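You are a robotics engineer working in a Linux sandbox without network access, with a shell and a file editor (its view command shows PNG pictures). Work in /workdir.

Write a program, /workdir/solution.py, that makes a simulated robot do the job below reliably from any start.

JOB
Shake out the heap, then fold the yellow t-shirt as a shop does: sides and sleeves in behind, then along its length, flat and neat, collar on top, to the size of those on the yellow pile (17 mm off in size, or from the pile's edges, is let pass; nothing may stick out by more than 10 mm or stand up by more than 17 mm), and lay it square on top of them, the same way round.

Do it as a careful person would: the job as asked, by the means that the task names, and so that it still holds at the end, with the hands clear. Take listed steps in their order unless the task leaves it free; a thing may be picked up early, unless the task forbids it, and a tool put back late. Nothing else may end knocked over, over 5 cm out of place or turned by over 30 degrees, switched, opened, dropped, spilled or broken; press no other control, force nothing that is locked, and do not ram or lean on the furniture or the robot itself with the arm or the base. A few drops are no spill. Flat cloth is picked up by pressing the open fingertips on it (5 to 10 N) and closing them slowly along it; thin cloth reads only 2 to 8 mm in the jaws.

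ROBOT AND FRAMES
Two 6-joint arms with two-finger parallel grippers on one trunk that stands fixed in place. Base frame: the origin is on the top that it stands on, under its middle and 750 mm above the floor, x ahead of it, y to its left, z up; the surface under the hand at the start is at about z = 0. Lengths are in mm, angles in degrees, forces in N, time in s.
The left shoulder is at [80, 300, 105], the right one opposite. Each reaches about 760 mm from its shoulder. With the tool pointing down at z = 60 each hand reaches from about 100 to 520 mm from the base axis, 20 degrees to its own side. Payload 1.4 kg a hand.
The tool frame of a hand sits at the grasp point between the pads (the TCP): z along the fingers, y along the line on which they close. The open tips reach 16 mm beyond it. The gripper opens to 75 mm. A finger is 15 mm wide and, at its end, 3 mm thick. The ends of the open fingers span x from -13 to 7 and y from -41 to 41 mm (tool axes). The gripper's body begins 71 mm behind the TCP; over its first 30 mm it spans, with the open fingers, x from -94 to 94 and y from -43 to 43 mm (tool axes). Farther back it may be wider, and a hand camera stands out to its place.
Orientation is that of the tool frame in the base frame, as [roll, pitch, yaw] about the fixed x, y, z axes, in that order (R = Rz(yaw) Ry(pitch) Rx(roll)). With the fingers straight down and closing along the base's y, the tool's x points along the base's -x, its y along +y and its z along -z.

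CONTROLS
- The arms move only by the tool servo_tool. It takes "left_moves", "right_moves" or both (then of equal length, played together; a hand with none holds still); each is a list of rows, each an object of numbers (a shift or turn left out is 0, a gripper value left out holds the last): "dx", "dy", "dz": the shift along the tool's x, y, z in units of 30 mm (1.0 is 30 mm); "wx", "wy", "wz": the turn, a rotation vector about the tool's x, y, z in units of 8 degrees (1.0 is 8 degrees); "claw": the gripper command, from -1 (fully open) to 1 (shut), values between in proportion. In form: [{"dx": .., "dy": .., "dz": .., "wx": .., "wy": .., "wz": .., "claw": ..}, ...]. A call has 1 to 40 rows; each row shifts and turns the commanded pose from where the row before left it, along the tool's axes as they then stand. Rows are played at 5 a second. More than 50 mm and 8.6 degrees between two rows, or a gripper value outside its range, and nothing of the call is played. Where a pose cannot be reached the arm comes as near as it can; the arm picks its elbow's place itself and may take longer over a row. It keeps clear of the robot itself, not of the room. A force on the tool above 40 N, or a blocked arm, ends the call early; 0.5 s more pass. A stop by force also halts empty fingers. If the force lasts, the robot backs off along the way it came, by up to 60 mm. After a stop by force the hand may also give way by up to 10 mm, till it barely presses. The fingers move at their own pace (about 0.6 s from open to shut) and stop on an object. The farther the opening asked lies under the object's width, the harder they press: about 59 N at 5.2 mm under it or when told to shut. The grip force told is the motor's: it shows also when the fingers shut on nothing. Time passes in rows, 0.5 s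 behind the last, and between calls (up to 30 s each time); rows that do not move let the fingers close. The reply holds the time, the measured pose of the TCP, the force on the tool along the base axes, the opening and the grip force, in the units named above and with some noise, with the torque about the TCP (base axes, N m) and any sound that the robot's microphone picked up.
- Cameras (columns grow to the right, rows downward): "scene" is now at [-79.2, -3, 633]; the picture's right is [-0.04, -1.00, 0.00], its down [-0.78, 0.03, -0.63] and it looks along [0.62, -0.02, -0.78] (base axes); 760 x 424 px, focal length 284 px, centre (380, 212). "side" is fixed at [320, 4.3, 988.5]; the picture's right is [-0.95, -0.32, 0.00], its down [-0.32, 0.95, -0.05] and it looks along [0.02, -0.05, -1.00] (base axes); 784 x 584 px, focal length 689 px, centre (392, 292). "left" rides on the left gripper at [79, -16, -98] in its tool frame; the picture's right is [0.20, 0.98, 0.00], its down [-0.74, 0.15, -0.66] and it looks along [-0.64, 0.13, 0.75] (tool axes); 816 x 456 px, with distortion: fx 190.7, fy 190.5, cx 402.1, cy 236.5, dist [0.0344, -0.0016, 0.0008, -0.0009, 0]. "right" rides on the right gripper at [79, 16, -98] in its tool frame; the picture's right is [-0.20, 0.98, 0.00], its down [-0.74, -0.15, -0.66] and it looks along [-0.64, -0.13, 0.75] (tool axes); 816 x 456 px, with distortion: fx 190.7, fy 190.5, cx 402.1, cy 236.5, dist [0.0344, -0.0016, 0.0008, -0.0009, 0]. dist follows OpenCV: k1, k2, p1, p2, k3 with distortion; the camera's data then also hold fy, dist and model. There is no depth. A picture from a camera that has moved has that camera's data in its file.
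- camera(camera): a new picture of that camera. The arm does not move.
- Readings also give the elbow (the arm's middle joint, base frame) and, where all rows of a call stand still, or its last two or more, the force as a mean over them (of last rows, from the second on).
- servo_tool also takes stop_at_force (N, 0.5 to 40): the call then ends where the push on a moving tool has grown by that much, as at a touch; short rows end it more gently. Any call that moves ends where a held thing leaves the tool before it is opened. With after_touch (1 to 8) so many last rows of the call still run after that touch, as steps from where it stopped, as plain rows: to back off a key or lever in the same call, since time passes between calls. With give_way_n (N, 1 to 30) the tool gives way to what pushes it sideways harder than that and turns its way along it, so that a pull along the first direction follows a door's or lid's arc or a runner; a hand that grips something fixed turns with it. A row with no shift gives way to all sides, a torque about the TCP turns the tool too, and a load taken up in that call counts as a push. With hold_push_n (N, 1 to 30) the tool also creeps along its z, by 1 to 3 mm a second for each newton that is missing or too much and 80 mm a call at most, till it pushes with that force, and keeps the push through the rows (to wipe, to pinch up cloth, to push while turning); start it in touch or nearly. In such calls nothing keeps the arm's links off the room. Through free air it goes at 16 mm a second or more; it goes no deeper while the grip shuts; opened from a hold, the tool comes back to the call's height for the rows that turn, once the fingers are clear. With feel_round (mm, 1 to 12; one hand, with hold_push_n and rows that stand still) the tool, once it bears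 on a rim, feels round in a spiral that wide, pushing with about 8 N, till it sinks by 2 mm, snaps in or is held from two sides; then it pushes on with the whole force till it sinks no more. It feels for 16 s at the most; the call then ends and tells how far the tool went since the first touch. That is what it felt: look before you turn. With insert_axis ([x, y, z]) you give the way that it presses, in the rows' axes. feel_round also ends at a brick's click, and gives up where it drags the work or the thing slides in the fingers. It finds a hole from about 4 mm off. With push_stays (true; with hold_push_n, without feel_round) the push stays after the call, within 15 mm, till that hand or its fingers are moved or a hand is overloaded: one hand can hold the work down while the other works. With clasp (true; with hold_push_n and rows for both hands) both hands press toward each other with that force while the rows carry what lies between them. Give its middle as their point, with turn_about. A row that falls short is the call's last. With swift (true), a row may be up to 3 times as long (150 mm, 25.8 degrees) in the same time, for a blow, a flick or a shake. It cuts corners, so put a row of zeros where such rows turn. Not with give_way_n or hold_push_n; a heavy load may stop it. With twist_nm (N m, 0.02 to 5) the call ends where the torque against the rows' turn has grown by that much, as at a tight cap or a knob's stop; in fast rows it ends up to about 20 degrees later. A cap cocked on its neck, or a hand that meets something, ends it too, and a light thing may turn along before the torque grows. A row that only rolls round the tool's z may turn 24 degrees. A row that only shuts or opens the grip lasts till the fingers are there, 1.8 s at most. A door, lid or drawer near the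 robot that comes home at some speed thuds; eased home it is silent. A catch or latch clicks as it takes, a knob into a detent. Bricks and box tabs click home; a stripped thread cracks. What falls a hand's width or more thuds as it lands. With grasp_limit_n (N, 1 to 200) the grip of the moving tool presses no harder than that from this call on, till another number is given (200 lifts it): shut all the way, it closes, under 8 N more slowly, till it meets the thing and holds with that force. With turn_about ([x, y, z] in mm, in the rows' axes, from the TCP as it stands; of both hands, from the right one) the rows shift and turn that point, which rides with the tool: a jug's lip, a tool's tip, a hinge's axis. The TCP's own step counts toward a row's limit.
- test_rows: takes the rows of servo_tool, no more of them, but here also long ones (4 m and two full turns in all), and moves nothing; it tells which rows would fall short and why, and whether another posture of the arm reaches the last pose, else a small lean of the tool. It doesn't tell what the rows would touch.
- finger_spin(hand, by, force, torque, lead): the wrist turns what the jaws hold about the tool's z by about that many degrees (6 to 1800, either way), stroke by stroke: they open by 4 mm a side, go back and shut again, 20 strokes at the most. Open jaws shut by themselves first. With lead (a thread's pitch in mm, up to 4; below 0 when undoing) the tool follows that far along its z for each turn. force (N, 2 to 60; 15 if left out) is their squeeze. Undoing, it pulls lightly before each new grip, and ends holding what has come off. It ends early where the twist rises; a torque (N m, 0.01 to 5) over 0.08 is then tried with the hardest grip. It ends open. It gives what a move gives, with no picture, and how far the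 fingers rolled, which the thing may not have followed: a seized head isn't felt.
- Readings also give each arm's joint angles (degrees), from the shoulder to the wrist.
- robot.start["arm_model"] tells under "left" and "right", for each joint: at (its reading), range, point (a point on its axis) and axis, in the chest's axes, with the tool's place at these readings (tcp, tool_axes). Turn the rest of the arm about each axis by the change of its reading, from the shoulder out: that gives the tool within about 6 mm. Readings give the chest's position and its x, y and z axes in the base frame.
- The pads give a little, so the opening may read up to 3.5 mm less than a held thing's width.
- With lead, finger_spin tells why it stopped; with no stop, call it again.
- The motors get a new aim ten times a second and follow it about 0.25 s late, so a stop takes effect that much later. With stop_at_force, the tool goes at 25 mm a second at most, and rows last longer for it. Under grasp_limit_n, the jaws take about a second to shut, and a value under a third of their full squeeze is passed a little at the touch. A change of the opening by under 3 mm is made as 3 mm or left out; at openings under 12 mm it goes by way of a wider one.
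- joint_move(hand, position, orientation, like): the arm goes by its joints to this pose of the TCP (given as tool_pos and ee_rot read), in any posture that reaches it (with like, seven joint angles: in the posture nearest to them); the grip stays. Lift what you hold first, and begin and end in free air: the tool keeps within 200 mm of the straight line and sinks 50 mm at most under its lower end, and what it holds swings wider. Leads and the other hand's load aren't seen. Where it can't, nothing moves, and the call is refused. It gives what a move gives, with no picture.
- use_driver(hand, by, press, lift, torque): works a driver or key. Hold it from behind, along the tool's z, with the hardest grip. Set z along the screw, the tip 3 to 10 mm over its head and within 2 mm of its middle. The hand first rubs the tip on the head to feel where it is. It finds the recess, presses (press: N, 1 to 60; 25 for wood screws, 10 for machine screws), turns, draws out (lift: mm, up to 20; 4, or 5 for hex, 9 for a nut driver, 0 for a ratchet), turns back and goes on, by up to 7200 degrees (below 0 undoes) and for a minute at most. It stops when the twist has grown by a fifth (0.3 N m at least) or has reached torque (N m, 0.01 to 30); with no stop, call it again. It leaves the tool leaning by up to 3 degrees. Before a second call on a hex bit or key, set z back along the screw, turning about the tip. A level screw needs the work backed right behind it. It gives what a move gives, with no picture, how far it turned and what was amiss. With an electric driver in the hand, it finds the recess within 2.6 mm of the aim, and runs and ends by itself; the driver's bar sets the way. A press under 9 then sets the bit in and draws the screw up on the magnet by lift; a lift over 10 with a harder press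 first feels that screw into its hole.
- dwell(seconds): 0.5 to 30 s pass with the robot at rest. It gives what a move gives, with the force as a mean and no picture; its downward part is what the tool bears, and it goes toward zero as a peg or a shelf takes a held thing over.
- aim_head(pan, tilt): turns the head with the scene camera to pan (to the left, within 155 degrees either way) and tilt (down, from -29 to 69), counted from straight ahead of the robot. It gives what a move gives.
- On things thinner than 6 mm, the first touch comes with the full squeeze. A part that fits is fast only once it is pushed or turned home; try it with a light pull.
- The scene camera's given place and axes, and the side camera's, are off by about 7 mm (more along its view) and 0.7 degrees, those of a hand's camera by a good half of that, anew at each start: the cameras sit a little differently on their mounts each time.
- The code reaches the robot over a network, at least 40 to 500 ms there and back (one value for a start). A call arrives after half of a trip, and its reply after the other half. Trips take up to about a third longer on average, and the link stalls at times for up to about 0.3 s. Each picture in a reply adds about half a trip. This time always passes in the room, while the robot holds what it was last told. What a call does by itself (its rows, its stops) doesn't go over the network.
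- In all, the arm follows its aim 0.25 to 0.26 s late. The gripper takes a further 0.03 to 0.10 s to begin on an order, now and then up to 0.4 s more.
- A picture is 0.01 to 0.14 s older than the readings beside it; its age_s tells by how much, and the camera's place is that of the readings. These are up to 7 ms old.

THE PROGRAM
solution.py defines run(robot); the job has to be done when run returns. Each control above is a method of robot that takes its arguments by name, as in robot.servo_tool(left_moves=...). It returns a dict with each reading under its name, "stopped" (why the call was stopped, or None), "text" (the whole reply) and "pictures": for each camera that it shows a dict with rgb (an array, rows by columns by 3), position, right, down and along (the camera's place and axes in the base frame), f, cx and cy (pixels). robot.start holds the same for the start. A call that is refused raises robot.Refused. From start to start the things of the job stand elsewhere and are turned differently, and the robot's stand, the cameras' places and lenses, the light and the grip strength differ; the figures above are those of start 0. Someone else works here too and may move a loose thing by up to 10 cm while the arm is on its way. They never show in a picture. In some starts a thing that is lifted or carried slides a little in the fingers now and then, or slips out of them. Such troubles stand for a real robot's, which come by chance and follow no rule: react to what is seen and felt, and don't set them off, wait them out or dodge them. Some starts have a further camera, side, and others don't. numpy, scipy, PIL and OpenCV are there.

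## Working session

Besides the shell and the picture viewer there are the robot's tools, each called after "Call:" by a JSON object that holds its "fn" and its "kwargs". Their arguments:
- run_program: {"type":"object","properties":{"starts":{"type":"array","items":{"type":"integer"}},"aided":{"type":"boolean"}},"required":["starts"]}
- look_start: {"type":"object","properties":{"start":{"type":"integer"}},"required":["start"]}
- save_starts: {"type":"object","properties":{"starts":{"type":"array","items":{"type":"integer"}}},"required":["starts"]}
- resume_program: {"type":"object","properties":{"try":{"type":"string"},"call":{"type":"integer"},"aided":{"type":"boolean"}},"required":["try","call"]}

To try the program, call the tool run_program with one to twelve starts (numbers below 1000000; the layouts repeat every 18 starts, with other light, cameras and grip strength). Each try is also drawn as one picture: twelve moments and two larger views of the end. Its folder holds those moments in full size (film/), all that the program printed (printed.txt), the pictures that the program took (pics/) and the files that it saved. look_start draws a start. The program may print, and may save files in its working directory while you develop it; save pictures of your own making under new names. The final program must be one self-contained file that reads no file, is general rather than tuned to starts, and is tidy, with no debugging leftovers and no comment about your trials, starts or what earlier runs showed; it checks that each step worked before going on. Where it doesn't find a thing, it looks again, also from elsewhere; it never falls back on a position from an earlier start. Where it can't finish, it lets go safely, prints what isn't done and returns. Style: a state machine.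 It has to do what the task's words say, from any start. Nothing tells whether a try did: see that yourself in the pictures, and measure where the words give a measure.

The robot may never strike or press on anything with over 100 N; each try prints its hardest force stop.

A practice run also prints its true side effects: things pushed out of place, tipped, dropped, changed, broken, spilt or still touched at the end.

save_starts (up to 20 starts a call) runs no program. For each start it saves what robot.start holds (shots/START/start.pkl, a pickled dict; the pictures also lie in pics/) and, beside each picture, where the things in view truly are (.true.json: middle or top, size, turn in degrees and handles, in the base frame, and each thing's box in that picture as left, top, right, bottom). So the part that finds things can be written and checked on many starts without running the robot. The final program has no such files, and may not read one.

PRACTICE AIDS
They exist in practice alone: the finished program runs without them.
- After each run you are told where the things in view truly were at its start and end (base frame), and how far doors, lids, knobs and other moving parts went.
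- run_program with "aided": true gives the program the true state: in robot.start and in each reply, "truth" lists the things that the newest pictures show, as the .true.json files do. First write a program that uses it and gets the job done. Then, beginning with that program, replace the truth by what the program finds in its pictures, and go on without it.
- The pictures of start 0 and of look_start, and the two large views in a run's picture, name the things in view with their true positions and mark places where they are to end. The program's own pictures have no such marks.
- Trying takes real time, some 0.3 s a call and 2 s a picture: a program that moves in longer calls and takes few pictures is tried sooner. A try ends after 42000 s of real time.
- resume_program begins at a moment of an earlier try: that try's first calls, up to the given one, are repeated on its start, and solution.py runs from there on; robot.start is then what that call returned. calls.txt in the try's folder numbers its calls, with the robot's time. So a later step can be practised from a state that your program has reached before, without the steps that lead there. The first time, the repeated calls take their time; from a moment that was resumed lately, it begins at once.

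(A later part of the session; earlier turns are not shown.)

```bash
cd /workdir && cat src/c_vision.py
```

```text
# ------------------------------------------------------------------ seeing

PILE_TOP, RIM_TOP, TRAY_MARGIN = 46.0, 22.0, 25.0


class Frame:
    """A place on the table with a heading: u runs along the heading, v to its left."""

    def __init__(self, origin, heading=0.0):
        self.origin, self.heading = np.array(origin[:2], float), float(heading)

    def place(self, uv):
        return self.origin + np.asarray(uv, float) @ turn2(self.heading).T

    def local(self, xy):
        return (np.asarray(xy, float)[..., :2] - self.origin) @ turn2(self.heading)

    def point(self, u, v, z):
        return at(self.place([u, v]), z)

    def moved(self, u, v, turn=0.0):
        return Frame(self.place([u, v]), self.heading + turn)

    def box(self, half_length, half_width):
        return self.place(np.array([[1, 1], [1, -1], [-1, -1], [-1, 1]]) * [half_length, half_width])


def raster(first, second, step):
    return np.stack(np.meshgrid(np.arange(*first, step), np.arange(*second, step), indexing="ij"), -1)


def raised(xy, z):
    return np.concatenate([xy, np.broadcast_to(z, xy.shape[:-1])[..., None]], -1)


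def pieces(mask, least=1):
    """The connected pieces of a mask, the largest first."""
    labels, _ = ndimage.label(mask)
    sizes = np.bincount(labels.ravel())[1:]
    return [labels == k + 1 for k in np.argsort(-sizes)[:8] if sizes[k] >= least]


class View:
    """A picture, sorted by colour into yellow cloth (with its print), wood and dark things."""

    def __init__(self, picture):
        self.picture = picture
        self.position = np.array(picture["position"], float)
        self.axes = np.array([picture["right"], picture["down"], picture["along"]], float)
        rgb = cv2.GaussianBlur(picture["rgb"][..., :3].astype(np.float32), (0, 0), 0.7) + 6
        warmth, redness = np.log(rgb[..., 0] / rgb[..., 2]), np.log(rgb[..., 0] / rgb[..., 1])
        self.light = rgb.mean(-1)
        vivid = warmth[warmth > 0.85]
        level = np.clip(np.median(vivid) - 0.33, 0.6, 0.9) if vivid.size > 300 else 0.72
        yellow = ndimage.binary_opening((warmth > level) & (redness < 0.6 * warmth), np.ones((2, 2)))
        self.wood = (warmth > level - 0.55) & (warmth < level - 0.1) & (redness < 0.3 * warmth + 0.04)
        self.dark = (warmth < level - 0.45) & (self.light < 0.8 * np.median(self.light[self.wood | yellow]))
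        self.ink = ((warmth < level - 1.15) | (redness > np.maximum(0.6, 0.75 * warmth))) & (self.light > 20)
        holes, _ = ndimage.label(ndimage.binary_fill_holes(yellow) & ~yellow)
        self.print = np.isin(holes, np.setdiff1d(holes[self.ink], 0))
        self.cloth = yellow | self.print

    def pixels(self, points):
        p = self.picture
        x, y, z = np.moveaxis((points - self.position) @ self.axes.T, -1, 0)
        x, y = x / np.maximum(z, 1e-3), y / np.maximum(z, 1e-3)
        k1, k2, p1, p2, k3 = p["dist"] if p.get("dist") is not None else np.zeros(5)
        r2 = np.minimum(x * x + y * y, 9.0)
        scale = 1 + r2 * (k1 + r2 * (k2 + r2 * k3))
        u = p["cx"] + p["f"] * (x * scale + 2 * p1 * x * y + p2 * (r2 + 2 * x * x))
        v = p["cy"] + (p.get("fy") or p["f"]) * (y * scale + p1 * (r2 + 2 * y * y) + 2 * p2 * x * y)
        return np.where((z > 1)[..., None], np.clip(np.stack([u, v], -1) - 0.5, -9e3, 9e3), -9e3).astype(np.float32)

    def sample(self, image, points):
        pixels = self.pixels(points).reshape(len(points), -1, 2)
        return cv2.remap(image.astype(np.float32), pixels, None, cv2.INTER_LINEAR).reshape(points.shape[:-1])

    def shows(self, mask, points):
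        return self.sample(mask, points) > 0.5

    def covers(self, points):
        return self.shows(np.ones_like(self.light), points)

    def ignore(self, points):
        """Takes no cloth from the part of the picture that these points span."""
        if ((points - self.position) @ self.axes[2]).min() > 20:
            spanned = np.zeros(self.light.shape, np.uint8)
            cv2.fillConvexPoly(spanned, cv2.convexHull(np.round(self.pixels(points)).astype(np.int32)), 1)
            self.cloth, self.print = self.cloth & (spanned == 0), self.print & (spanned == 0)


class Shape:
    """A silhouette as a mask on a raster, with ways to measure its outline."""

    def __init__(self, mask, grid, marked=None):
        self.mask, self.grid = mask, grid
        self.step = grid[1, 0, 0] - grid[0, 0, 0]
        self.points = grid[mask]
        self.area = len(self.points) * self.step ** 2
        self.marks = grid[mask & marked] if marked is not None else grid[:0, 0]
        self.print_area = len(self.marks) * self.step ** 2

    def extent(self, axis):
        return self.points[:, axis].min(), self.points[:, axis].max()

    def tip(self, way, depth=4.0):
        """The point that lies farthest in a direction."""
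        along = self.points @ unit(way)
        outer = self.points[along > along.max() - depth]
        middle = outer[np.argmin(np.linalg.norm(outer - np.median(outer, 0), axis=1))]
        return middle + (along.max() - middle @ unit(way)) * unit(way)

    def core(self):
        """The middle of the part that lies deepest inside."""
        depth = ndimage.distance_transform_edt(np.pad(self.mask, 1))[1:-1, 1:-1]
        return self.grid[pieces(depth > 0.6 * depth.max())[0]].mean(0)

    def inward(self, point, reach=45.0):
        """The direction from a point of the outline into the cloth near it."""
        return unit(self.points[np.linalg.norm(self.points - point, axis=1) < reach].mean(0) - point)

    def border(self, axis, sign, low, high):
        """The outermost points along an axis, for the stretch of the other axis from low to high."""
        mask, grid = (self.mask, self.grid) if axis == 1 else (self.mask.T, self.grid.swapaxes(0, 1))
        mask, grid = (mask[:, ::-1], grid[:, ::-1]) if sign > 0 else (mask, grid)
        lines = np.flatnonzero(mask.any(1) & (grid[:, 0, 1 - axis] >= low) & (grid[:, 0, 1 - axis] <= high))
        if len(lines) < 3:
            raise Trouble("an edge is not where it was expected")
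        return grid[lines, mask[lines].argmax(1)] + sign * self.step / 2 * np.eye(2)[axis]

    def edge(self, axis, sign, low, high):
        """A straight edge: its place at the middle of the stretch, and its slope."""
        points = self.border(axis, sign, low, high)
        along, across = points[:, 1 - axis] - (low + high) / 2, points[:, axis]
        half = len(points) // 2
        slope = np.median((across[-half:] - across[:half]) / (along[-half:] - along[:half]))
        return float(np.median(across - slope * along)), float(slope)


def lying(view, frame, u_range, v_range, heights=(4.0,), step=2.0):
    """The largest piece of cloth in a part of a frame; of a thick thing, what shows at all the heights."""
    grid = raster(u_range, v_range, step)
    mask = np.all([view.shows(view.cloth, raised(frame.place(grid), z)) for z in heights], 0)
    found = pieces(mask, 3000 / step ** 2)
    if not found:
        raise Trouble("no cloth is seen on the table")
    return Shape(found[0], grid, view.shows(view.print, raised(frame.place(grid), max(heights))))


def hanging(view, frame, v_range, top):
    """The cloth that hangs in the upright plane u = 0 of a frame, as v and height."""
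    grid = raster(v_range, (-40.0, top), 3.0)
    points = raised(frame.place(grid[..., :1] * [0, 1]), grid[..., 1])
    found = [piece for piece in pieces(view.shows(view.cloth, points), 400) if grid[piece][:, 1].max() > top - 90]
    if not found:
        raise Trouble("no cloth hangs from the hand")
    return Shape(found[0], grid, view.shows(view.print, points))


def table_edges(views):
    """The four edges of the table top, each as its outward normal and its distance from the origin."""
    grid = raster((-900.0, 900.0), (-900.0, 900.0), 6.0)
    radius, floor = np.linalg.norm(grid, axis=-1), raised(grid, 0.0)
    seen = np.any([view.covers(floor) for view in views], 0) & (radius < 900)
    wood = ndimage.binary_opening(np.any([view.shows(view.wood, floor) for view in views], 0) & seen, np.ones((5, 5)))
    top = np.any([piece & (radius[piece].min() < 480) for piece in pieces(wood, 300)] + [radius < 20], 0)
    rim = top & ~ndimage.binary_erosion(top) & ndimage.binary_erosion(seen, iterations=3)
    if rim.sum() < 100:
        raise Trouble("the table top is not seen")

    def edge_along(heading):
        inner, outer = np.percentile(grid[top][::5] @ direction(heading), [93, 100])
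        counts, bins = np.histogram(grid[rim] @ direction(heading), np.arange(inner, outer + 16, 4))
        counts = np.convolve(counts, [1, 1, 1], "same")
        return counts.max(), bins[counts.argmax()] + 5 if counts.max() > 25 else outer

    heading = max(np.arange(-60.0, 30.0), key=lambda angle: sum(edge_along(angle + 90 * k)[0] ** 2 for k in range(4)))
    return [(direction(heading + 90 * k), float(edge_along(heading + 90 * k)[1])) for k in range(4)]


class Folded:
    """A folded shirt: its frame (at its middle, heading from the collar to the fold), length and width."""

    def __init__(self, view, frame, heights):
        for _ in range(3):
            shape = lying(view, frame, (-170, 170), (-150, 150), heights, 1.5)
            (near, far), (right, left) = shape.extent(0), shape.extent(1)
            middle = (left + right) / 2
            sides = [shape.edge(1, sign, 0.7 * near + 0.3 * far, 0.1 * near + 0.9 * far) for sign in (1, -1)]
            fold = shape.edge(0, 1, middle - 0.33 * (left - right), middle + 0.33 * (left - right))
            self.length, self.width = fold[0] - near, sides[0][0] - sides[1][0]
            turn = np.degrees(np.arctan((sides[0][1] + sides[1][1] - fold[1]) / 3))
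            frame = frame.moved((fold[0] + near) / 2, (sides[0][0] + sides[1][0]) / 2, turn)
        self.frame, self.shape = frame, shape


class Spread:
    """A shirt that lies with its hem toward the robot: its frame (at the hem's middle), length and half width."""

    def __init__(self, view, frame, height=4.0):
        for _ in range(3):
            shape = lying(view, frame, (-70, 520), (-290, 290), (height,))
            hem = shape.edge(0, -1, -55, 55)[0]
            (left, left_slope), (right, right_slope) = (shape.edge(1, sign, hem + 40, hem + 220) for sign in (1, -1))
            self.length, self.half = shape.extent(0)[1] - hem, (left - right) / 2
            turn = np.degrees(np.arctan((left_slope + right_slope) / 2))
            frame = frame.moved(hem + 130, (left + right) / 2, turn).moved(-130, 0)
        self.frame, self.shape = frame, lying(view, frame, (-70, 520), (-290, 290), (height,))


def pile_guess(view):
    """The rough frame of the yellow pile: the piece of cloth with a print on it and a dark tray round it."""
    grid = raster((0.0, 760.0), (-760.0, 760.0), 4.0)
    cloth = view.shows(view.cloth, raised(grid, PILE_TOP - 4)) & view.shows(view.cloth, raised(grid, RIM_TOP))
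    dark, marked = view.shows(view.dark, raised(grid, RIM_TOP)), view.shows(view.print, raised(grid, PILE_TOP))
    for piece in pieces(cloth, 25000 / 16):
        away = ndimage.distance_transform_edt(~piece) * 4
        if dark[(away > 6) & (away < 18)].mean() > 0.3 and (piece & marked).sum() > 80:
            middle, _, angle = cv2.minAreaRect(grid[piece].astype(np.float32))
            fold_way = bearing(grid[piece & marked].mean(0) - middle)
            return Frame(middle, fold_way + wrap(4 * (angle - fold_way)) / 4)
    return None
```

```bash
cd /workdir && cat src/d_skills.py
```

```text
# ------------------------------------------------------------------ skills

PRESSED, RIM_LEAN = 1.0, 16.0


class Spot:
    """A place to pinch, as the head's camera sees it, with the hand's attitude and opening."""

    def __init__(self, xy, att, gap):
        self.xy, self.att, self.gap = np.asarray(xy, float), att, gap


class Skills:
    """Looking, pinching, shaking, laying down and sliding the tray."""

    def __init__(self, robot):
        self.robot, self.arms = robot, Arms(robot)
        self.head = None
        self.work = Frame((0, 0))
        self.edges = []
        self.pile = self.pile_size = self.home = None
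        self.offset = {hand: np.zeros(2) for hand in HANDS}

    # Looking

    def picture(self, camera):
        return View(self.robot.camera(camera=camera)["pictures"][camera])

    def look(self, pan, tilt):
        if self.head != (round(pan), tilt):
            self.head = (round(pan), tilt)
            self.arms.reading = self.robot.aim_head(pan=self.head[0], tilt=tilt)
        return self.picture("scene")

    def look_at_shirt(self, tilt=57, aside=0):
        view = self.look(bearing(self.work.place([400, 0])) + aside, tilt)
        corners = self.pile.box(*self.pile_size / 2 + 12)
        view.ignore(np.concatenate([raised(corners, 0.0), raised(corners, PILE_TOP)]))
        return view

    def look_at_hanging(self, hands):
        middle = np.mean([self.arms.tcp(hand) for hand in hands], 0)
        return hanging(self.look_at_shirt(45), Frame(middle, self.work.heading), (-240.0, 240.0), middle[2])

    def room_on_table(self, xy):
        return min(offset - np.max(np.asarray(xy) @ normal) for normal, offset in self.edges)

    def behind_fingers(self, hand, view, points):
        frame, tcp = self.arms.frame(hand), self.arms.tcp(hand)
        eye, rays = (view.position - tcp) @ frame, (points - view.position) @ frame
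        crossing = eye + rays * ((7.0 - eye[0]) / np.minimum(rays[..., 0], -1e-3))[..., None]
        out, back = abs(crossing[..., 1]) - self.arms.opening(hand) / 2, TIP - crossing[..., 2]
        return (back > -7) & (out < 9 + 0.8 * back) & ((out > -7 - 0.1 * back) | (back > 50))

    def match(self, hand, scene, xy, z):
        """Matches the cloth round a place in the hand's picture to the head's, and keeps the offset between them."""
        view, step, reach = self.picture(hand), 1.5, 22
        wide = raster(*[(-(40 + reach) * step, (40.5 + reach) * step)] * 2, step)
        near, shifts = wide[reach:-reach, reach:-reach], wide[40:-40, 40:-40]
        points = raised(xy + self.offset[hand] + near, z)
        weight = np.exp(-(near ** 2).sum(-1) / (2 * 33.0 ** 2))
        weight *= view.covers(points) & ~self.behind_fingers(hand, view, points)
        seen = (2 * view.sample(view.cloth, points) - 1) * weight / max(weight.sum(), 1.0)
        expected = 2 * scene.sample(scene.cloth, raised(xy + wide, z)) - 1
        score = cv2.matchTemplate(expected.astype(np.float32), seen.astype(np.float32), cv2.TM_CCORR)
        best = np.unravel_index(np.argmax(score - 0.05 * (shifts ** 2).sum(-1) / 20.0 ** 2), score.shape)
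        if score[best] < 0.6 or abs(shifts[best]).max() > (reach - 1) * step:
            raise Trouble("the cloth is no longer where it was seen")
        self.offset[hand] = self.offset[hand] - shifts[best]

    # Handling cloth

    def rest(self, hands=HANDS, high=False):
        x, z = (270.0, 400.0) if high else (330.0, 230.0)
        return {hand: self.arms.goal(hand, np.array([x, SIDE[hand] * 320, z]), lean=30) for hand in hands}

    def shifted(self, hands, by, gap=None):
        return {hand: Goal(self.arms.pos[hand] + by, gap=gap) for hand in hands}

    def abreast(self, u, half, z, lean):
        return Leg({hand: self.arms.goal(hand, self.work.point(u, SIDE[hand] * half, z), lean=lean) for hand in HANDS})

    def over(self, spots, z, gap=None, **pace):
        return Leg({hand: Goal(at(spot.xy + self.offset[hand], z), spot.att, spot.gap if gap is None else gap, True)
                    for hand, spot in spots.items()}, **pace)

    def sight(self, spots, scene, hover, level):
        """Brings the hands over their spots and has their cameras check them."""
        self.arms.move([Leg({hand: Goal(at(spot.xy + self.offset[hand], hover + 45), spot.att, spot.gap)
                             for hand, spot in spots.items()}), self.over(spots, hover)])
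        for hand, spot in spots.items():
            self.match(hand, scene, spot.xy, level)

    def pinch(self, spots, scene, hover=48.0, level=4.0):
        self.sight(spots, scene, hover, level)
        self.arms.move([self.over(spots, hover - 18, pace=22), self.over(spots, PRESSED, pace=15),
                        self.over(spots, PRESSED, gap=0.0, rows=2)])
        self.check_grip(spots)

    def take(self, find_spots, **options):
        """Looks, pinches the spots that find_spots gives for the picture, and tries anew if that fails."""
        for tries_left in (2, 1, 0):
            scene = self.look_at_shirt()
            spots = find_spots(scene)
            try:
                self.pinch(spots, scene, **options)
                return spots
            except Trouble:
                if not tries_left:
                    raise
                self.arms.move(self.release(spots) + [Leg(self.rest(spots))])

    def spot(self, hand, frame, uv, heading, gap):
        xy = frame.place(uv)
        return Spot(xy, self.arms.goal(hand, at(xy, 50.0), frame.heading + heading).att, gap)

    def arc(self, hand, end, bow):
        """The legs that turn a pinched edge over, on a bow from where it lies to the end."""
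        start = at(self.arms.pos[hand], TIP)
        height = bow * np.linalg.norm(end[:2] - start[:2]) / 2
        return [Leg({hand: Goal(start + (end - start) * (1 - np.cos(angle)) / 2 + height * np.sin(angle) * UP)}, pace=34)
                for angle in np.radians([25, 55, 90, 125, 155, 180])]

    def check_grip(self, hands):
        if min(self.arms.opening(hand) for hand in hands) < 0.7:
            raise Trouble("the fingers hold nothing")

    def release(self, hands, gap=30.0, rise=65.0):
        return [Leg({hand: Goal(gap=gap) for hand in hands}), Leg(self.shifted(hands, rise * UP))]

    def shake(self, hands, stroke=100.0, times=2):
        arms = self.arms
        tops = {hand: arms.pos[hand].copy() for hand in hands}
        arms.play({hand: [arms.row_to(hand, tops[hand] - drop * UP, arms.att[hand], 0.0)
                          for drop in (stroke, 0.0) * times] for hand in hands}, swift=True)
        self.check_grip(hands)

    def tauten(self, limit, step=16.0):
        """Parts the hands till the cloth between them pulls; returns half of its span."""
        def half(place):
            return (self.work.local(place("left"))[1] - self.work.local(place("right"))[1]) / 2

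        def part(by):
            way = at(direction(self.work.heading + 90), 0.0)
            self.arms.move([Leg({hand: Goal(self.arms.pos[hand] + SIDE[hand] * by * way) for hand in HANDS})])

        while half(self.arms.pos.get) - half(self.arms.tcp) < 7 and half(self.arms.pos.get) < limit:
            part(step)
        strain = half(self.arms.pos.get) - half(self.arms.tcp)
        if strain > 13:
            part(7 - strain)
        self.check_grip(HANDS)
        return half(self.arms.tcp)

    def let_go(self):
        """Lowers what is held to the middle of the table, opens the hands and withdraws them."""
        arms = self.arms
        aloft = [hand for hand in HANDS if arms.gap[hand] == 0 and arms.opening(hand) > 0.7 and arms.pos[hand][2] > 110]
        idle = [hand for hand in HANDS if hand not in aloft]
        steps = [lambda: self.release(idle) + [Leg(self.rest(idle))]] * bool(idle)
        if aloft:
            spread = 130.0 * (len(aloft) - 1)
            steps.append(lambda: [Leg({hand: arms.goal(hand, self.work.point(330, SIDE[hand] * spread, 150), lean=20)
                                       for hand in aloft})])
            steps.append(lambda: self.release(aloft) + [Leg(self.rest(aloft))])
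        for legs in steps:
            try:
                arms.move(legs(), grasp_limit_n=200)
            except Trouble:
                arms.move([Leg({hand: Goal(gap=40.0) for hand in idle or aloft})])

    # The tray

    def find_pile(self):
        """Finds the bare pile: where it was last, or else anywhere on the table."""
        self.arms.move([Leg(self.rest(high=True))])
        pans = [] if self.pile is None else [bearing(self.pile.origin + [80, 0])]
        for pan in pans + [-35, 0, 35, -70, 70]:
            view = self.look(pan, 54)
            guess = pile_guess(view)
            if guess is not None and view.covers(raised(guess.box(150, 125), RIM_TOP)).all():
                found = Folded(view, guess, (PILE_TOP - 6, RIM_TOP))
                self.pile = found.frame
                return view, found
        raise Trouble("the yellow pile is not seen")

    def rim_goal(self, pile, z, out=0.0, gap=None):
        place = pile.point(0, -self.pile_size[1] / 2 - TRAY_MARGIN - out, z)
        att = self.arms.goal("right", at(place, max(z, 70)), pile.heading, aside=RIM_LEAN).att
        return {"right": Goal(place, att, gap, z < 70)}

    def slide_tray(self, target):
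        """Takes the tray by the middle of its right rim and slides it till the pile is at the target."""
        arms, pile = self.arms, Frame(self.pile.origin + self.offset["right"], self.pile.heading)
        arms.move([Leg(self.rim_goal(pile, 150, 10, 22.0)), Leg(self.rim_goal(pile, 66, 6))])
        view = self.picture("right")
        rim = pile.moved(0, -self.pile_size[1] / 2 - TRAY_MARGIN)
        grid = raster((-90.0, 0.0), (-45.0, 45.0), 1.0)
        tray = pieces(view.shows(view.dark, raised(rim.place(grid), RIM_TOP)), 300)
        across = np.percentile(Shape(tray[0], grid).border(1, -1, -90, 0)[:, 1], 70) if tray else -np.inf
        if across < -40:
            raise Trouble("the tray's rim is not where it was seen")
        pile = pile.moved(0, across + 2)
        target = Frame(target.origin + pile.origin - self.pile.origin, target.heading)
        arms.move([Leg(self.rim_goal(pile, 50, 3)), Leg(self.rim_goal(pile, 25, 3), pace=9)])
        if arms.tcp("right")[2] > 33:
            raise Trouble("a finger came down on the tray's rim")
        arms.move([Leg(self.rim_goal(pile, 25, 0, 0.0), rows=2)], grasp_limit_n=25)
        self.check_grip(["right"])
        self.home = self.home or self.pile
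        arms.move([Leg(self.rim_goal(target, 26), pace=18)])
        arms.move([Leg(self.rim_goal(target, 26, 2, 16.0)), Leg(self.rim_goal(target, 60, 10), pace=20),
                   Leg(self.rim_goal(target, 150, 20))], grasp_limit_n=200)
        self.pile = Frame(target.origin - pile.origin + self.pile.origin, target.heading)
```

```bash
cd /workdir && cat src/e_job.py; cat devx.py
```

```text
# ------------------------------------------------------------------ the job

PARKED, BESIDE = (310.0, -390.0), (395.0, -220.0)
TIME_LIMIT = 1500.0


class Spoilt(Trouble):
    """The shirt does not lie as a state needs it; it has to be shaken out anew."""


class Job(Skills):
    """The state machine. A state looks, checks what it finds, acts, and returns the next state."""

    def __init__(self, robot):
        super().__init__(robot)
        self.holder, self.holds_end, self.change_sides = "left", False, False
        self.half_span = 0.0
        self.hem_way = 1.0
        self.shirt = None
        self.sides_open = []

    def survey(self):
        self.edges = table_edges([self.look(pan, 52) for pan in (45, 0, -45)])
        self.arms.walls = [edge for edge in self.edges if abs(wrap(bearing(edge[0]) - 150)) < 90]
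        return self.park_tray

    def park_tray(self):
        """Slides the tray out of the room that the spread shirt needs."""
        found = self.find_pile()[1]
        self.pile_size = np.array([found.length + 9, found.width])
        if self.work.local(self.pile.box(*self.pile_size / 2 + TRAY_MARGIN))[:, 1].max() < -240:
            return self.grab_heap
        self.slide_tray(self.work.moved(*PARKED))
        return self.park_tray

    # Shaking out

    def find_heap(self):
        for aside in (15, -25, 55):
            try:
                return lying(self.look_at_shirt(54, aside), Frame((0, 0)), (80, 640), (-480, 640), (55.0,), 4.0).core()
            except Trouble:
                continue
        raise Trouble("the heap is not seen")

    def grab_heap(self):
        arms = self.arms
        arms.move([Leg(self.rest(high=True))])
        place = self.find_heap()
        hand = "left" if place[1] > -130 else "right"
        arms.move([Leg({hand: arms.goal(hand, at(place, 230.0), lean=20, gap=OPEN_GAP)})])
        place = place + lying(self.picture(hand), Frame(place), (-190, 190), (-190, 190), (55.0,), 4.0).core()
        for z in (76.0, 40.0, PRESSED):
            arms.move([Leg({hand: arms.goal(hand, at(place, z + 70), lean=12, gap=OPEN_GAP)}),
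                       Leg({hand: arms.goal(hand, at(place, z), lean=10)}, pace=30), Leg({hand: Goal(gap=0.0)}, rows=4)])
            if arms.opening(hand) > 0.7:
                self.holder, self.holds_end, self.change_sides = hand, False, False
                return self.hang
        raise Trouble("the fingers got no hold of the heap")

    def loose_end(self, scene, hand):
        shape = lying(scene, self.work, (120, 560), (-300, 300))
        tip = shape.tip((0, -SIDE[self.holder]))
        inward = shape.inward(tip)
        straight = bearing(radial(hand, self.work.place(tip))) - self.work.heading
        heading = straight + np.clip(wrap(2 * (bearing(inward) - straight)) / 2, -45, 45)
        return {hand: self.spot(hand, self.work, tip + 12 * inward, heading, 42.0)}

    def hang(self):
        """Hangs the shirt from one hand, shakes it, trails its lowest end on the table and takes that."""
        arms, hand = self.arms, self.holder
        side, other = SIDE[hand], OTHER[hand]

        def holding(u, v, z, lean):
            return {hand: arms.goal(hand, self.work.point(u, side * v, z), lean=lean)}

        arms.move([Leg(self.shifted([hand], 60 * UP)), Leg({**holding(330, 40, 220, 40), **self.rest([other])}),
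                   Leg(holding(320, 45, 535, 85))])
        self.shake([hand])
        length = np.clip(arms.tcp(hand)[2] - self.look_at_hanging([hand]).extent(1)[0], 240, 520)
        arms.move([Leg(holding(330, -50, length + 5, 70)), Leg(holding(330, 205, length - 140, 50))])
        if self.change_sides:
            arms.move([Leg(holding(330, 250, 90, 20))] + self.release([hand], 45) + [Leg(self.rest([hand]))])
            self.take(lambda scene: self.loose_end(scene, hand))
            self.change_sides = False
            return self.hang
        self.take(lambda scene: self.loose_end(scene, other))
        self.holder = other
        if self.holds_end:
            return self.stretch
        arms.move([Leg({hand: Goal(gap=OPEN_GAP)}, rows=2)])
        self.holds_end = True
        return self.hang

    def hold_up(self, half, z, limit):
        """Lifts the shirt between both hands, pulls it taut and shakes it; returns how it hangs."""
        low = [hand for hand in HANDS if self.arms.pos[hand][2] < 40]
        self.arms.move([Leg(self.shifted(low, 70 * UP)), self.abreast(380, half, 240, 40), self.abreast(400, half, z, 75)])
        self.half_span = self.tauten(limit)
        self.shake(HANDS)
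        return self.look_at_hanging(HANDS)

    def stretch(self):
        """Held by a cuff and the hem corner across from it, the shirt opens, with the other cuff lowest."""
        shape = self.hold_up(165, 420, 250)
        lowest = shape.tip((0, -1))
        opened = shape.area > 60000 and self.arms.tcp("left")[2] - lowest[1] > 240 and self.half_span > 185
        if opened and shape.print_area > 3000 and abs(shape.marks[:, 0].mean() - lowest[0]) > 50:
            self.holder = "left" if shape.marks[:, 0].mean() > lowest[0] else "right"
            return self.take_cuffs
        self.change_sides = opened and shape.print_area < 500
        self.arms.move([Leg({OTHER[self.holder]: Goal(gap=OPEN_GAP)}, rows=2)])
        return self.hang

    def free_cuff(self, scene, hand):
        side = SIDE[hand]
        shape = lying(scene, self.work, (280, 560), (-220, 220))
        corner = shape.tip((1, 0.8 * side))
        across, slope = shape.edge(1, side, corner[0] - 52, corner[0] - 12)
        heading = np.clip(np.degrees(np.arctan(slope)), -30, 30)
        return {hand: self.spot(hand, self.work, (corner[0] - 32, across - 12 * side), heading, 40.0)}

    def take_cuffs(self):
        """Trades the hem corner for the other cuff, shakes the shirt by both cuffs and lays it on its back."""
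        arms, hand = self.arms, OTHER[self.holder]
        arms.move([self.abreast(420, self.half_span + 4, 300, 60), self.abreast(200, self.half_span - 8, 50, 20)]
                  + self.release([hand], 45) + [Leg(self.rest([hand]))])
        self.take(lambda scene: self.free_cuff(scene, hand))
        shape = self.hold_up(180, 400, 240)
        if shape.area < 65000 or shape.print_area > 1500:
            raise Spoilt("the shirt does not hang open from its cuffs")
        half = self.half_span + 4
        arms.move([self.abreast(500, half, 370, 60), self.abreast(500, half, 290, 50), self.abreast(240, half, 45, 0),
                   self.abreast(200, half, 30, 0)] + self.release(HANDS, 40, 90) + [Leg(self.rest())])
        self.hem_way = 1.0
        return self.take_hem

    def hem_corners(self, scene):
        shape = lying(scene, self.work, (60, 580), (-290, 290))
        ways = {hand: unit([self.hem_way, SIDE[hand]]) for hand in HANDS}
        corners = {hand: shape.tip(way * [1.4, 1]) for hand, way in ways.items()}
        across = corners["left"] - corners["right"]
        if not 260 < np.linalg.norm(across) < 350 or abs(bearing(across) - 90) > 30:
            raise Spoilt("the hem does not lie open")
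        return {hand: self.spot(hand, self.work, corners[hand] - 12 * ways[hand], -45 * SIDE[hand], 40.0) for hand in HANDS}

    def take_hem(self):
        """Shakes the shirt by the corners of its hem and draws it out on the table, face down."""
        self.take(self.hem_corners)
        shape = self.hold_up(138, 490, 185)
        if shape.area < 90000 or shape.print_area < 3000:
            raise Spoilt("the shirt does not hang open from its hem")
        half = self.half_span + 3
        ends = {hand: Goal(self.work.point(135, SIDE[hand] * (half - 12), 30), attitude(self.work.heading - 52 * SIDE[hand]))
                for hand in HANDS}
        self.arms.move([self.abreast(500, half, 460, 70), self.abreast(500, half, 400, 60), self.abreast(190, half - 4, 60, 0),
                        Leg(ends)] + self.release(HANDS, 40, 70) + [Leg(self.rest())])
        return self.check_spread

    def check_spread(self):
        shirt = Spread(self.look_at_shirt(), self.work.moved(115, 0))
        cuffs = [SIDE[hand] * shirt.shape.tip((0, SIDE[hand]))[1] for hand in HANDS]
        if shirt.shape.print_area > 1500:
            raise Spoilt("the shirt lies face up")
        if shirt.half < 140 or min(cuffs) < shirt.half + 30 or abs(wrap(shirt.frame.heading - self.work.heading)) > 12:
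            self.hem_way = -1.0
            return self.take_hem
        self.shirt, self.sides_open = shirt.frame, list(HANDS)
        return self.fold_hem_corner

    # Folding

    def turn_in(self, hand, find_spot, inside, half_width, bow, z):
        """Pinches a side edge and turns it over, so that the fold comes to lie at the half width."""
        side = SIDE[hand]

        def spots(scene):
            u, v = find_spot(lying(scene, self.shirt, (-40, 500), (-290, 290)), side)
            return {hand: self.spot(hand, self.shirt, (u, v - side * inside), 0.0, 30.0)}

        u, v = self.shirt.local(self.take(spots)[hand].xy)
        end = self.shirt.place([u, 2 * side * half_width - (v - side * 15)]) + self.offset[hand]
        self.arms.move(self.arc(hand, at(end, z), bow))
        self.check_grip([hand])
        self.arms.move(self.release([hand], 24, 60) + [Leg(self.rest([hand]))])

    def fold_hem_corner(self):
        def corner(shape, side):
            return 35.0, shape.edge(1, side, 20, 50)[0]

        self.turn_in(self.sides_open[0], corner, 7.0, self.pile_size[1] / 2 - 10, 1.0, 28.0)
        return self.fold_sleeve

    def fold_sleeve(self):
        def cuff(shape, side):
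            border = shape.border(1, side, 220, 440)
            outer = border[side * border[:, 1] > (side * border[:, 1]).max() - 32]
            return outer[len(outer) // 2]

        self.turn_in(self.sides_open[0], cuff, 12.0, self.pile_size[1] / 2 - 10, 0.9, 32.0)
        self.sides_open.pop(0)
        return self.fold_hem_corner if self.sides_open else self.fold_length

    def fold_length(self):
        """Takes the hem by both corners and lays it on the shoulders."""
        strips = []

        def corners(scene):
            strip = Spread(scene, self.shirt, 8.0)
            strips.append(strip)
            if strip.half > self.pile_size[1] / 2 + 15:
                raise Spoilt("the sides are not folded in")
            spots = {}
            for hand in HANDS:
                side = SIDE[hand]
                across = strip.shape.edge(1, side, 10, 40)[0]
                hem = strip.shape.edge(0, -1, *sorted([across - 40 * side, across - 12 * side]))[0]
                spots[hand] = Spot(strip.frame.place([hem + 6, across - 8 * side]),
                                   attitude(strip.frame.heading + 30 * side, -8), 32.0)
            return spots

        spots = self.take(corners, level=8.0)
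        strip, frame = strips[-1], strips[-1].frame
        on_table = self.room_on_table(frame.place([strip.length, 0])) > 8
        length = strip.length if on_table else 2 * self.pile_size[0] - 6
        end = 2 * (length - self.pile_size[0] - 4) - 28

        def carried(u, z, lean):
            return Leg({hand: Goal(at(frame.place([u, frame.local(spots[hand].xy)[1]]) + self.offset[hand], z),
                                   attitude(frame.heading + 30 * SIDE[hand], lean, frame.heading - 60 * SIDE[hand]))
                        for hand in HANDS}, pace=35)

        self.arms.move([carried(15, 45, 10), carried(end / 2 - 5, 185, 30), carried(end / 2 + 35, 185, 30),
                        carried(end - 15, 60, 22), carried(end, 38, 20)])
        self.check_grip(HANDS)
        self.arms.move(self.release(HANDS, 24, 60) + [Leg(self.rest())])
        self.shirt = frame.moved(length - self.pile_size[0] / 2, 0, 180)
        return self.check_folded

    def check_folded(self):
        bundle = Folded(self.look_at_shirt(), self.shirt, (4.0, 16.0))
        self.shirt = bundle.frame
        return self.fetch_tray

    # Stacking

    def fetch_tray(self):
        """Slides the tray next to the folded shirt, where both hands reach the pile."""
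        self.find_pile()
        edge = self.work.local(self.shirt.box(*self.pile_size / 2))[:, 1].min()
        target = self.work.moved(BESIDE[0], min(BESIDE[1], edge - 18 - TRAY_MARGIN - self.pile_size[1] / 2))
        if np.linalg.norm(self.pile.origin - target.origin) < 28 and abs(wrap(self.pile.heading - target.heading)) < 8:
            return self.stack
        self.slide_tray(target)
        return self.fetch_tray

    def stack(self):
        """Lifts the shirt by its fold, sets its collar on the pile's, and lays it over, face up."""
        arms = self.arms
        scene, pile = self.find_pile()
        leans = {"left": 34.0, "right": 22.0}
        fold = pile.length / 2

        def hands_at(u, z, lean, **pace):
            return Leg({hand: Goal(at(pile.frame.place([u, grips[hand]]) + offsets[hand], z),
                                   attitude(pile.frame.heading - 90 * SIDE[hand], leans[hand] + lean)) for hand in HANDS}, **pace)

        self.sight({hand: Spot(pile.frame.place([fold - 15, 70 * SIDE[hand]]),
                               attitude(pile.frame.heading - 90 * SIDE[hand], leans[hand]), 48.0) for hand in HANDS},
                   scene, PILE_TOP + 55, PILE_TOP - 8)
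        offsets = dict(self.offset)
        arms.move([Leg(self.shifted(HANDS, 70 * UP)), Leg(self.rest())])
        grips = {}

        def fold_ends(scene):
            bundle = Folded(scene, self.shirt, (4.0, 16.0))
            self.shirt = bundle.frame
            frame = bundle.frame.moved(bundle.length / 2, 0, 180)
            grips.update({hand: SIDE[hand] * (bundle.width / 2 - 10) for hand in HANDS})
            return {hand: Spot(frame.place([13, grips[hand]]), attitude(frame.heading - 90 * SIDE[hand], leans[hand]), 48.0)
                    for hand in HANDS}

        self.take(fold_ends, hover=62.0, level=10.0)
        frame = self.shirt.moved(0, 0, 180)

        def lifted(u, z, lean, pace):
            return Leg({hand: Goal(at(frame.place([u, grips[hand]]) + self.offset[hand], z),
                                   attitude(frame.heading - 90 * SIDE[hand], leans[hand] + lean)) for hand in HANDS}, pace=pace)

        arms.move([lifted(-90, 50, 0, 25), lifted(-20, 170, 12, 35), lifted(-40, 310, 22, 35), hands_at(-115, 320, 22, pace=30)])
        self.check_grip(HANDS)
        arms.move([hands_at(-125, 285, 20, pace=25), hands_at(-85, 245, 12, pace=30), hands_at(fold - 52, 106, 2, pace=30),
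                   hands_at(fold - 32, 81, 0, pace=15)])
        self.check_grip(HANDS)
        arms.move(self.release(HANDS, 30, 70) + [Leg(self.rest(high=True))])
        return self.check_stack

    def check_stack(self):
        self.look(bearing(self.pile.origin + [80, 0]), 54)
        return self.return_tray

    def return_tray(self):
        if self.home is not None:
            self.slide_tray(self.home)
        self.arms.move([Leg(self.rest(high=True))])
        return None

    # Running

    def recover(self, state, trouble, failures):
        print(f"{state.__name__}: {trouble}")
        self.let_go()
        in_the_air = (self.hang, self.stretch, self.take_cuffs)
        if isinstance(trouble, Spoilt) or state in in_the_air or failures % 3 == 0:
            return self.park_tray
        return state

    def run(self):
        state, failures = self.survey, {}
        while state is not None and self.arms.reading["t"] < TIME_LIMIT:
            try:
                state = self.step(state)
            except (Trouble, self.robot.Refused) as trouble:
                failures[state] = failures.get(state, 0) + 1
                state = self.recover(state, trouble, failures[state])

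    def step(self, state):
        return state()
import time, os, builtins, glob, pickle, traceback
for _f in sorted(glob.glob('/workdir/src/[a-z]_*.py')): exec(compile(open(_f).read(),_f,'exec'))
np.set_printoptions(precision=1, suppress=True, linewidth=200)
def log(*a):
    with open('log.txt','a') as f: builtins.print(*a,file=f)
def variant(): return int(os.getcwd().split('start')[-1].split('_')[0])
def I(v): return np.round(v).astype(int).tolist()
class Spy:
    """logs every call of the robot"""
    def __init__(s,robot): s._r=robot; s.start=robot.start; s.Refused=robot.Refused; s.t0=time.time(); s.truth=robot.start.get('truth'); s.tag=''; s.arms=None; s.n=0; s.cpu=0; s.t=0
    def thing(s,name):
        for t in s.truth or []:
            if t['name']==name: return t
    def shirt(s): return s.thing('yellow t-shirt')
    def __getattr__(s,name):
        f=getattr(s._r,name)
        def g(**k):
            cpu=time.process_time()-s.cpu; r=f(**k); s.n+=1; s.cpu=time.process_time(); s.t=r.get('t',s.t)
            if r.get('truth'): s.truth=r['truth']
            o=f" #{s.n} [{time.time()-s.t0:.0f}s t={r.get('t','')}] {'' if name=='servo_tool' else name} {k.get('camera','')}{s.tag} {r['stopped'] or ''}"; s.tag=''
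            if name=='servo_tool':
                for h in HANDS:
                    if h+'_moves' in k:
                        p=np.array(r[h+'_tool_pos']); o+=f" | {h[0]}{len(k[h+'_moves'])} {I(p)}"+(f" e{I(p-s.arms.pos[h])} a{I(s.arms.att[h])}" if s.arms else '')+f" F{I(r[h+'_wrist_force'])} g{r[h+'_finger_gap']}/{r[h+'_grip_force']:.0f}"
                ex=[l for l in r['text'].split('\n') if not l.startswith(('t:','left_','right_','chest','head pan','left joints allow','right joints allow'))]
                if ex: o+="\n   >> "+" / ".join(ex)[:400]
            t=s.shirt()
            if t and name=='camera' and k['camera'] in ('scene','side'): o+=f" {I(t['own_corners'])} n{I(t['neck'])} open {t['lies_open']} top {t['top_z']}"
            log(o.replace(', ',',')); return r
        return g
def slot(n):
    """a distinct number for each of the runs started together"""
    for i in range(n):
        try:
            os.close(os.open(f'/workdir/slots/{i}',os.O_CREAT|os.O_EXCL)); return i
        except FileExistsError: pass
    return 0

class Stop(Exception): pass
SIDE_AFTER=('check_spread','fold_length','check_folded','check_stack','take_hem')
class Dev(Job):
    """the job with logging; stops before a named state or after so many troubles"""
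    stop_at=None; max_troubles=3; limit=330
    def __init__(s,robot):
        r=Spy(robot); super().__init__(r); r.arms=s.arms; s.r=r; s.troubles=0
    def step(s,state):
        n=state.__name__; log(f'= {n} t={s.r.t} #{s.r.n}')
        if n in SIDE_AFTER and 'side' in s.r.start['pictures']: s.r.camera(camera='side')
        if n==s.stop_at or s.r.t>s.limit: raise Stop()
        return state()
    def recover(s,state,trouble,k):
        log('= TROUBLE',type(trouble).__name__,trouble,'| line',[f.name for f in traceback.extract_tb(trouble.__traceback__)][3:]); s.troubles+=1
        if s.troubles>=s.max_troubles: raise Stop()
        return super().recover(state,trouble,k)
    def look_at_hanging(s,hands):
        sh=super().look_at_hanging(hands); log(f'=   hang area {sh.area/1000:.0f}k print {sh.print_area:.0f} at {I(sh.marks.mean(0)) if len(sh.marks) else None} low {I(sh.tip((0,-1)))} half {s.half_span:.0f}'); return sh
    def match(s,hand,scene,xy,z):
        super().match(hand,scene,xy,z); log(f'    match {hand} {I(xy)} offset {I(s.offset[hand])}')
    def go(s):
        try: s.run()
        except Stop: log('= STOP')
        except Exception: log('= CRASH',traceback.format_exc())
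        log(f'= END t={s.r.t} real {time.time()-s.r.t0:.0f}')
def resumed(robot,pile=(337,-446,6)):
    j=Dev(robot); j.pile=Frame(pile[:2],pile[2]); j.pile_size=np.array([222,180.])
    j.edges=[(direction(a),o) for a,o in ((0,555),(90,425),(180,200),(-90,900))]; j.arms.walls=j.edges[1:3]
    return j
def guarded(f):
    def g(robot):
        try: f(robot)
        except Exception: log('= CRASH',traceback.format_exc())
    return g
```

View /workdir/start0/pics/000_scene.png

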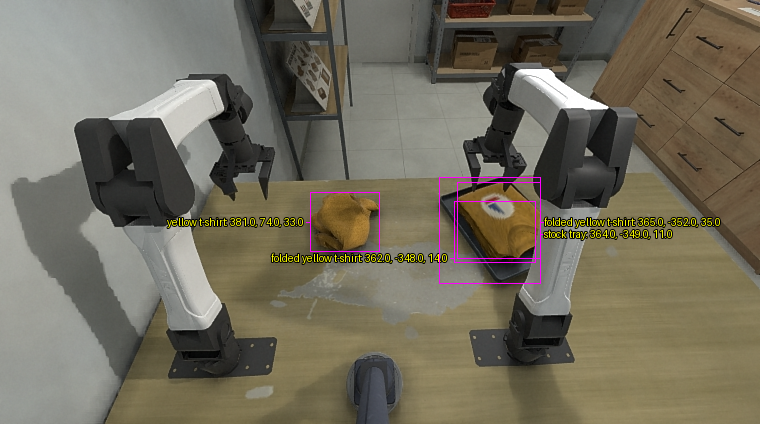

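```bash
cd /workdir && ls runs | head -100; cat pics.py vis.py montage.py sumlog.py dry.py; cat start0/pics/000_scene.json; cat shots/0/pics/*scene.true.json 2>/dev/null | head -80
```

```text
003_start0
004_start0
004_start18
004_start36
005_start1
005_start13
005_start16
005_start2
005_start20
005_start24
005_start25
005_start26
005_start6
005_start7
005_start8
005_start9
006_start10
006_start14
006_start3
007_start0
007_start18
007_start36
007_start54
008_start26
009_start26
010_start26
011_start26
012_start26
013_start26
014_start26
015_start26
016_start26
017_start26
018_start26
019_start26
020_start26
021_start26
023_start0
023_start10
023_start11
023_start12
023_start14
023_start15
023_start16
023_start17
023_start2
023_start3
023_start5
023_start7
024_start0
024_start10
024_start11
024_start14
024_start15
024_start17
024_start3
024_start5
024_start7
025_start72
025_start74
025_start75
025_start76
025_start77
025_start78
025_start80
025_start82
025_start84
025_start85
025_start87
025_start88
"""pictures of a run by state: usage pics.py RUN STATE CAMERA which(last/first/all) [starts] [max]"""
import sys,glob,re,cv2,numpy as np
from montage import montage
from vis import load,top
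def listing(d):
    """(state, visit, camera, file, log line) for every picture"""
    files={c:sorted(glob.glob(d+f'/pics/*_{c}.png'))[1:] for c in ('scene','side','left','right')}
    out=[]; state=None; visit=0
    for l in open(d+'/log.txt'):
        m=re.match(r'= (\w+) t=',l)
        if m: state=m[1]; visit+=1
        m=re.search(r'\] camera (\w+)',l)
        if m and files[m[1]]: out.append((state,visit,m[1],files[m[1]].pop(0),l))
    return out
def dirs(run): return sorted(glob.glob(f'runs/{run}_*'),key=lambda s:int(s.split('start')[-1].split('_')[0]))
import numpy as np, cv2, json, glob
def load(f):
    p=json.load(open(f[:-4]+'.json')); p={k:(np.array(v) if isinstance(v,list) else v) for k,v in p.items()}
    p['rgb']=cv2.imread(f)[:,:,::-1].copy(); return p
def project(p,P):
    d=np.asarray(P,float)-p['position']; z=d@p['along']; z=np.where(z>1,z,np.nan)
    x=d@p['right']/z; y=d@p['down']/z
    if 'dist' in p:
        k1,k2,p1,p2,k3=p['dist']; r2=x*x+y*y; s=1+k1*r2+k2*r2*r2
        s=np.where(r2<9,s,np.nan)
        x,y=x*s+2*p1*x*y+p2*(r2+2*x*x), y*s+p1*(r2+2*y*y)+2*p2*x*y
    return np.stack([p['cx']+p['f']*x,p['cy']+p.get('fy',p['f'])*y],-1)
def top(p,x=(0,600),y=(-400,400),z=0,s=1.0,grid=True,marks=()):
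    X,Y=np.meshgrid(np.arange(x[1],x[0],-s),np.arange(y[1],y[0],-s),indexing='ij')
    uv=np.nan_to_num(project(p,np.stack([X,Y,np.full_like(X,z,dtype=float)],-1)),nan=-100).astype(np.float32)
    im=cv2.remap(p['rgb'][:,:,::-1],uv[...,0],uv[...,1],cv2.INTER_CUBIC)
    if grid:
        for gx in range(int(np.ceil(x[0]/100))*100,x[1]+1,100):
            for gy in range(int(np.ceil(y[0]/100))*100,y[1]+1,100):
                cv2.drawMarker(im,(int((y[1]-gy)/s),int((x[1]-gx)/s)),(255,255,255) if gy else (255,255,0),0,7)
    for m in marks: cv2.circle(im,(int((y[1]-m[1])/s),int((x[1]-m[0])/s)),3,(255,0,255),-1)
    return im
import sys, cv2, numpy as np
def montage(files, cols, w, out, labels=None):
    ims=[]
    for i,f in enumerate(files):
        im=cv2.imread(f) if isinstance(f,str) else f
        h=int(im.shape[0]*w/im.shape[1]); im=cv2.resize(im,(w,h),interpolation=cv2.INTER_AREA if w<im.shape[1] else cv2.INTER_CUBIC)
        lab=labels[i] if labels else (f[-30:] if isinstance(f,str) else str(i))
        cv2.putText(im,str(lab),(4,14),0,0.45,(0,0,0),3);cv2.putText(im,str(lab),(4,14),0,0.45,(255,255,255),1)
        ims.append(im)
    H=max(i.shape[0] for i in ims)
    ims=[np.pad(i,((0,H-i.shape[0]),(0,0),(0,0))) for i in ims]
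    while len(ims)%cols: ims.append(np.zeros_like(ims[0]))
    cv2.imwrite(out,np.vstack([np.hstack(ims[i:i+cols]) for i in range(0,len(ims),cols)]))
if __name__=='__main__':
    montage(sys.argv[4:],int(sys.argv[2]),int(sys.argv[3]),sys.argv[1])
import sys,glob,re
for d in sorted(glob.glob(f'runs/{sys.argv[1]}_*'),key=lambda s:int(s.split('start')[-1].split('_')[0])):
    n=int(d.split('start')[-1].split('_')[0]); o=[]
    t=open(d+'/log.txt').read()
    for l in t.split('\n'):
        if l.startswith('='):
            l=l[1:].strip()
            l=re.sub(r' t=[\d.]+ #\d+','',l) if not l.startswith('END') else l
            o.append(l.replace(', ',',').replace('hang area ','').replace('fold_hem_corner','fhc').replace('fold_sleeve','fs'))
    print(f'{n} L{n%18}:',' | '.join(o))
    if 'CRASH' in t: print(t[t.index('CRASH'):][-700:])
"""dry run of the whole job on canned pictures"""
import sys; sys.path.insert(0,'/workdir')
exec(open('/workdir/devx.py').read())
from fake import Fake
from vis import load
G=lambda p,k=-1: sorted(glob.glob('/workdir/runs/'+p))[k]
PIC={'survey':['024_start0/pics/002_scene.png','024_start0/pics/004_scene.png','024_start0/pics/006_scene.png'],'park_tray':['024_start0/pics/020_scene.png'],
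'grab_heap':['024_start0/pics/004_scene.png'],'hang':['005_start26/pics/007_scene.png','005_start26/pics/009_scene.png','005_start26/pics/016_scene.png','005_start26/pics/018_scene.png'],
'stretch':['005_start26/pics/025_scene.png'],'take_cuffs':['005_start26/pics/028_scene.png',('012_start26/pics/*scene.png',-2)],'take_hem':['012_start26/pics/*scene.png','013_start26/pics/063_scene.png'],
'check_spread':['014_start26/pics/*scene.png'],'fold_hem_corner':['014_start26/pics/*scene.png'],'fold_sleeve':['014_start26/pics/*scene.png'],'fold_length':[('017_start26/pics/*side.png',-2)],
'check_folded':['017_start26/pics/*scene.png'],'fetch_tray':['024_start0/pics/031_scene.png'],'stack':['024_start0/pics/031_scene.png','017_start26/pics/*scene.png'],'check_stack':['024_start0/pics/004_scene.png'],'return_tray':['024_start0/pics/004_scene.png']}
class F2(Fake):
    cnt={}
    def camera(s,camera):
        L=PIC[s.state]; k=s.cnt.get(s.state,0); s.cnt[s.state]=k+(camera=='scene'); p=L[k%len(L)] if camera=='scene' else L[-1]
        return dict(s.rd(),pictures={camera:load(G(*p) if isinstance(p,tuple) else G(p))})
class D(Dev):
    def step(s,state): s.r._r.state=state.__name__; return super().step(state)
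    def match(s,*a): pass
    def tauten(s,limit): 
        h={250:212,240:200,185:155}[limit]; s.arms.move([s.abreast(400,h+6,s.arms.pos['left'][2],75)]); return h
os.makedirs('/tmp/f_start0',exist_ok=True); os.chdir('/tmp/f_start0'); open('log.txt','w')
j=D(F2((396,297,113),(398,-297,119),75)); plan=j.arms.plan
def plan2(legs,start=None):
    out=plan(legs,start)
    if out[2]>0.5:
        log('   STRAIN',round(out[2],2))
        for h,t in out[0].items():
            sl,B=solve_arm(h,t[:,:3],tool_frame(t[:,3:5],t[:,5])); st=j.arms.strain(h,t[:,:3],tool_frame(t[:,3:5],t[:,5])); k=st.argmax(); log('     ',h,k,len(t),I(t[k,:6]),'slack',round(sl[k]),'body',round(body_gap(h,B)[k]),st.round(1)[max(0,k-4):k+5])
    return out
j.arms.plan=plan2; j.max_troubles=1; j.go(); print(open('log.txt').read())
{"position": [-79.2, -3.0, 633.0], "right": [-0.0372, -0.9993, 0.0], "down": [-0.7798, 0.029, -0.6253], "along": [0.6249, -0.0233, -0.7804], "f": 284.3, "cx": 380.0, "cy": 212.0, "age_s": 0.028}{"time_s": 0.0, "things": [{"name": "yellow t-shirt", "centre": [381.0, 74.0, 33.0], "corners": [[281.0, 60.0, 38.0], [436.0, -22.0, 3.0], [488.0, 85.0, 2.0], [403.0, 170.0, 3.0]], "top_z": 106.0, "own_corners": [[393.0, 96.0, 1.0], [394.0, 44.0, 2.0], [430.0, -3.0, 1.0], [323.0, 112.0, 1.0]], "lies_open": 0.18, "neck": [388.0, 49.0, 69.0], "box": [310, 192, 379, 251]}, {"name": "folded yellow t-shirt", "centre": [365.0, -352.0, 35.0], "size": [189.0, 229.0, 21.0], "yaw": 111.0, "tilt": 0, "foot_top_z": [25.0, 46.0], "box": [457, 182, 540, 258]}, {"name": "folded yellow t-shirt", "centre": [362.0, -348.0, 14.0], "size": [189.0, 229.0, 21.0], "yaw": 109.0, "tilt": 0, "foot_top_z": [2.0, 26.0], "box": [454, 201, 535, 262]}, {"name": "stock tray", "centre": [364.0, -349.0, 11.0], "size": [230.0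, 280.0, 22.0], "yaw": 110.0, "tilt": 0, "foot_top_z": [0.0, 22.0], "box": [439, 177, 540, 283]}]}
```

Call:
{"fn": "resume_program", "kwargs": {"try": "014_start26", "call": 56, "aided": true}}

```text
start 26: the program ran to its end; ended at 154 s after 37 calls; force stops 0; side effects: rs tee is still touched; picture: runs/026_start26/film.png
truly, at the start (base frame, mm): yellow t-shirt middle [366.0, -66.0, 33.0], its own corners (two of the hem, then the upper outer ends) [[378.0, -44.0, 1.0], [378.0, -96.0, 2.0], [414.0, -143.0, 1.0], [309.0, -27.0, 1.0]], the middle of its top edge [373.0, -91.0, 69.0], 18% lying open; folded yellow t-shirt middle [338.0, -446.0, 35.0], turned 96.0 degrees; folded yellow t-shirt middle [334.0, -445.0, 14.0], turned 95.0 degrees; stock tray middle [337.0, -443.0, 11.0], turned 96.0 degrees
truly, at the end (base frame, mm): yellow t-shirt middle [389.0, -37.0, 299.0], its own corners (two of the hem, then the upper outer ends) [[361.0, -169.0, 466.0], [373.0, 168.0, 464.0], [408.0, 141.0, 148.0], [364.0, -179.0, 204.0]], the middle of its top edge [378.0, -79.0, 106.0], 13% lying open
```

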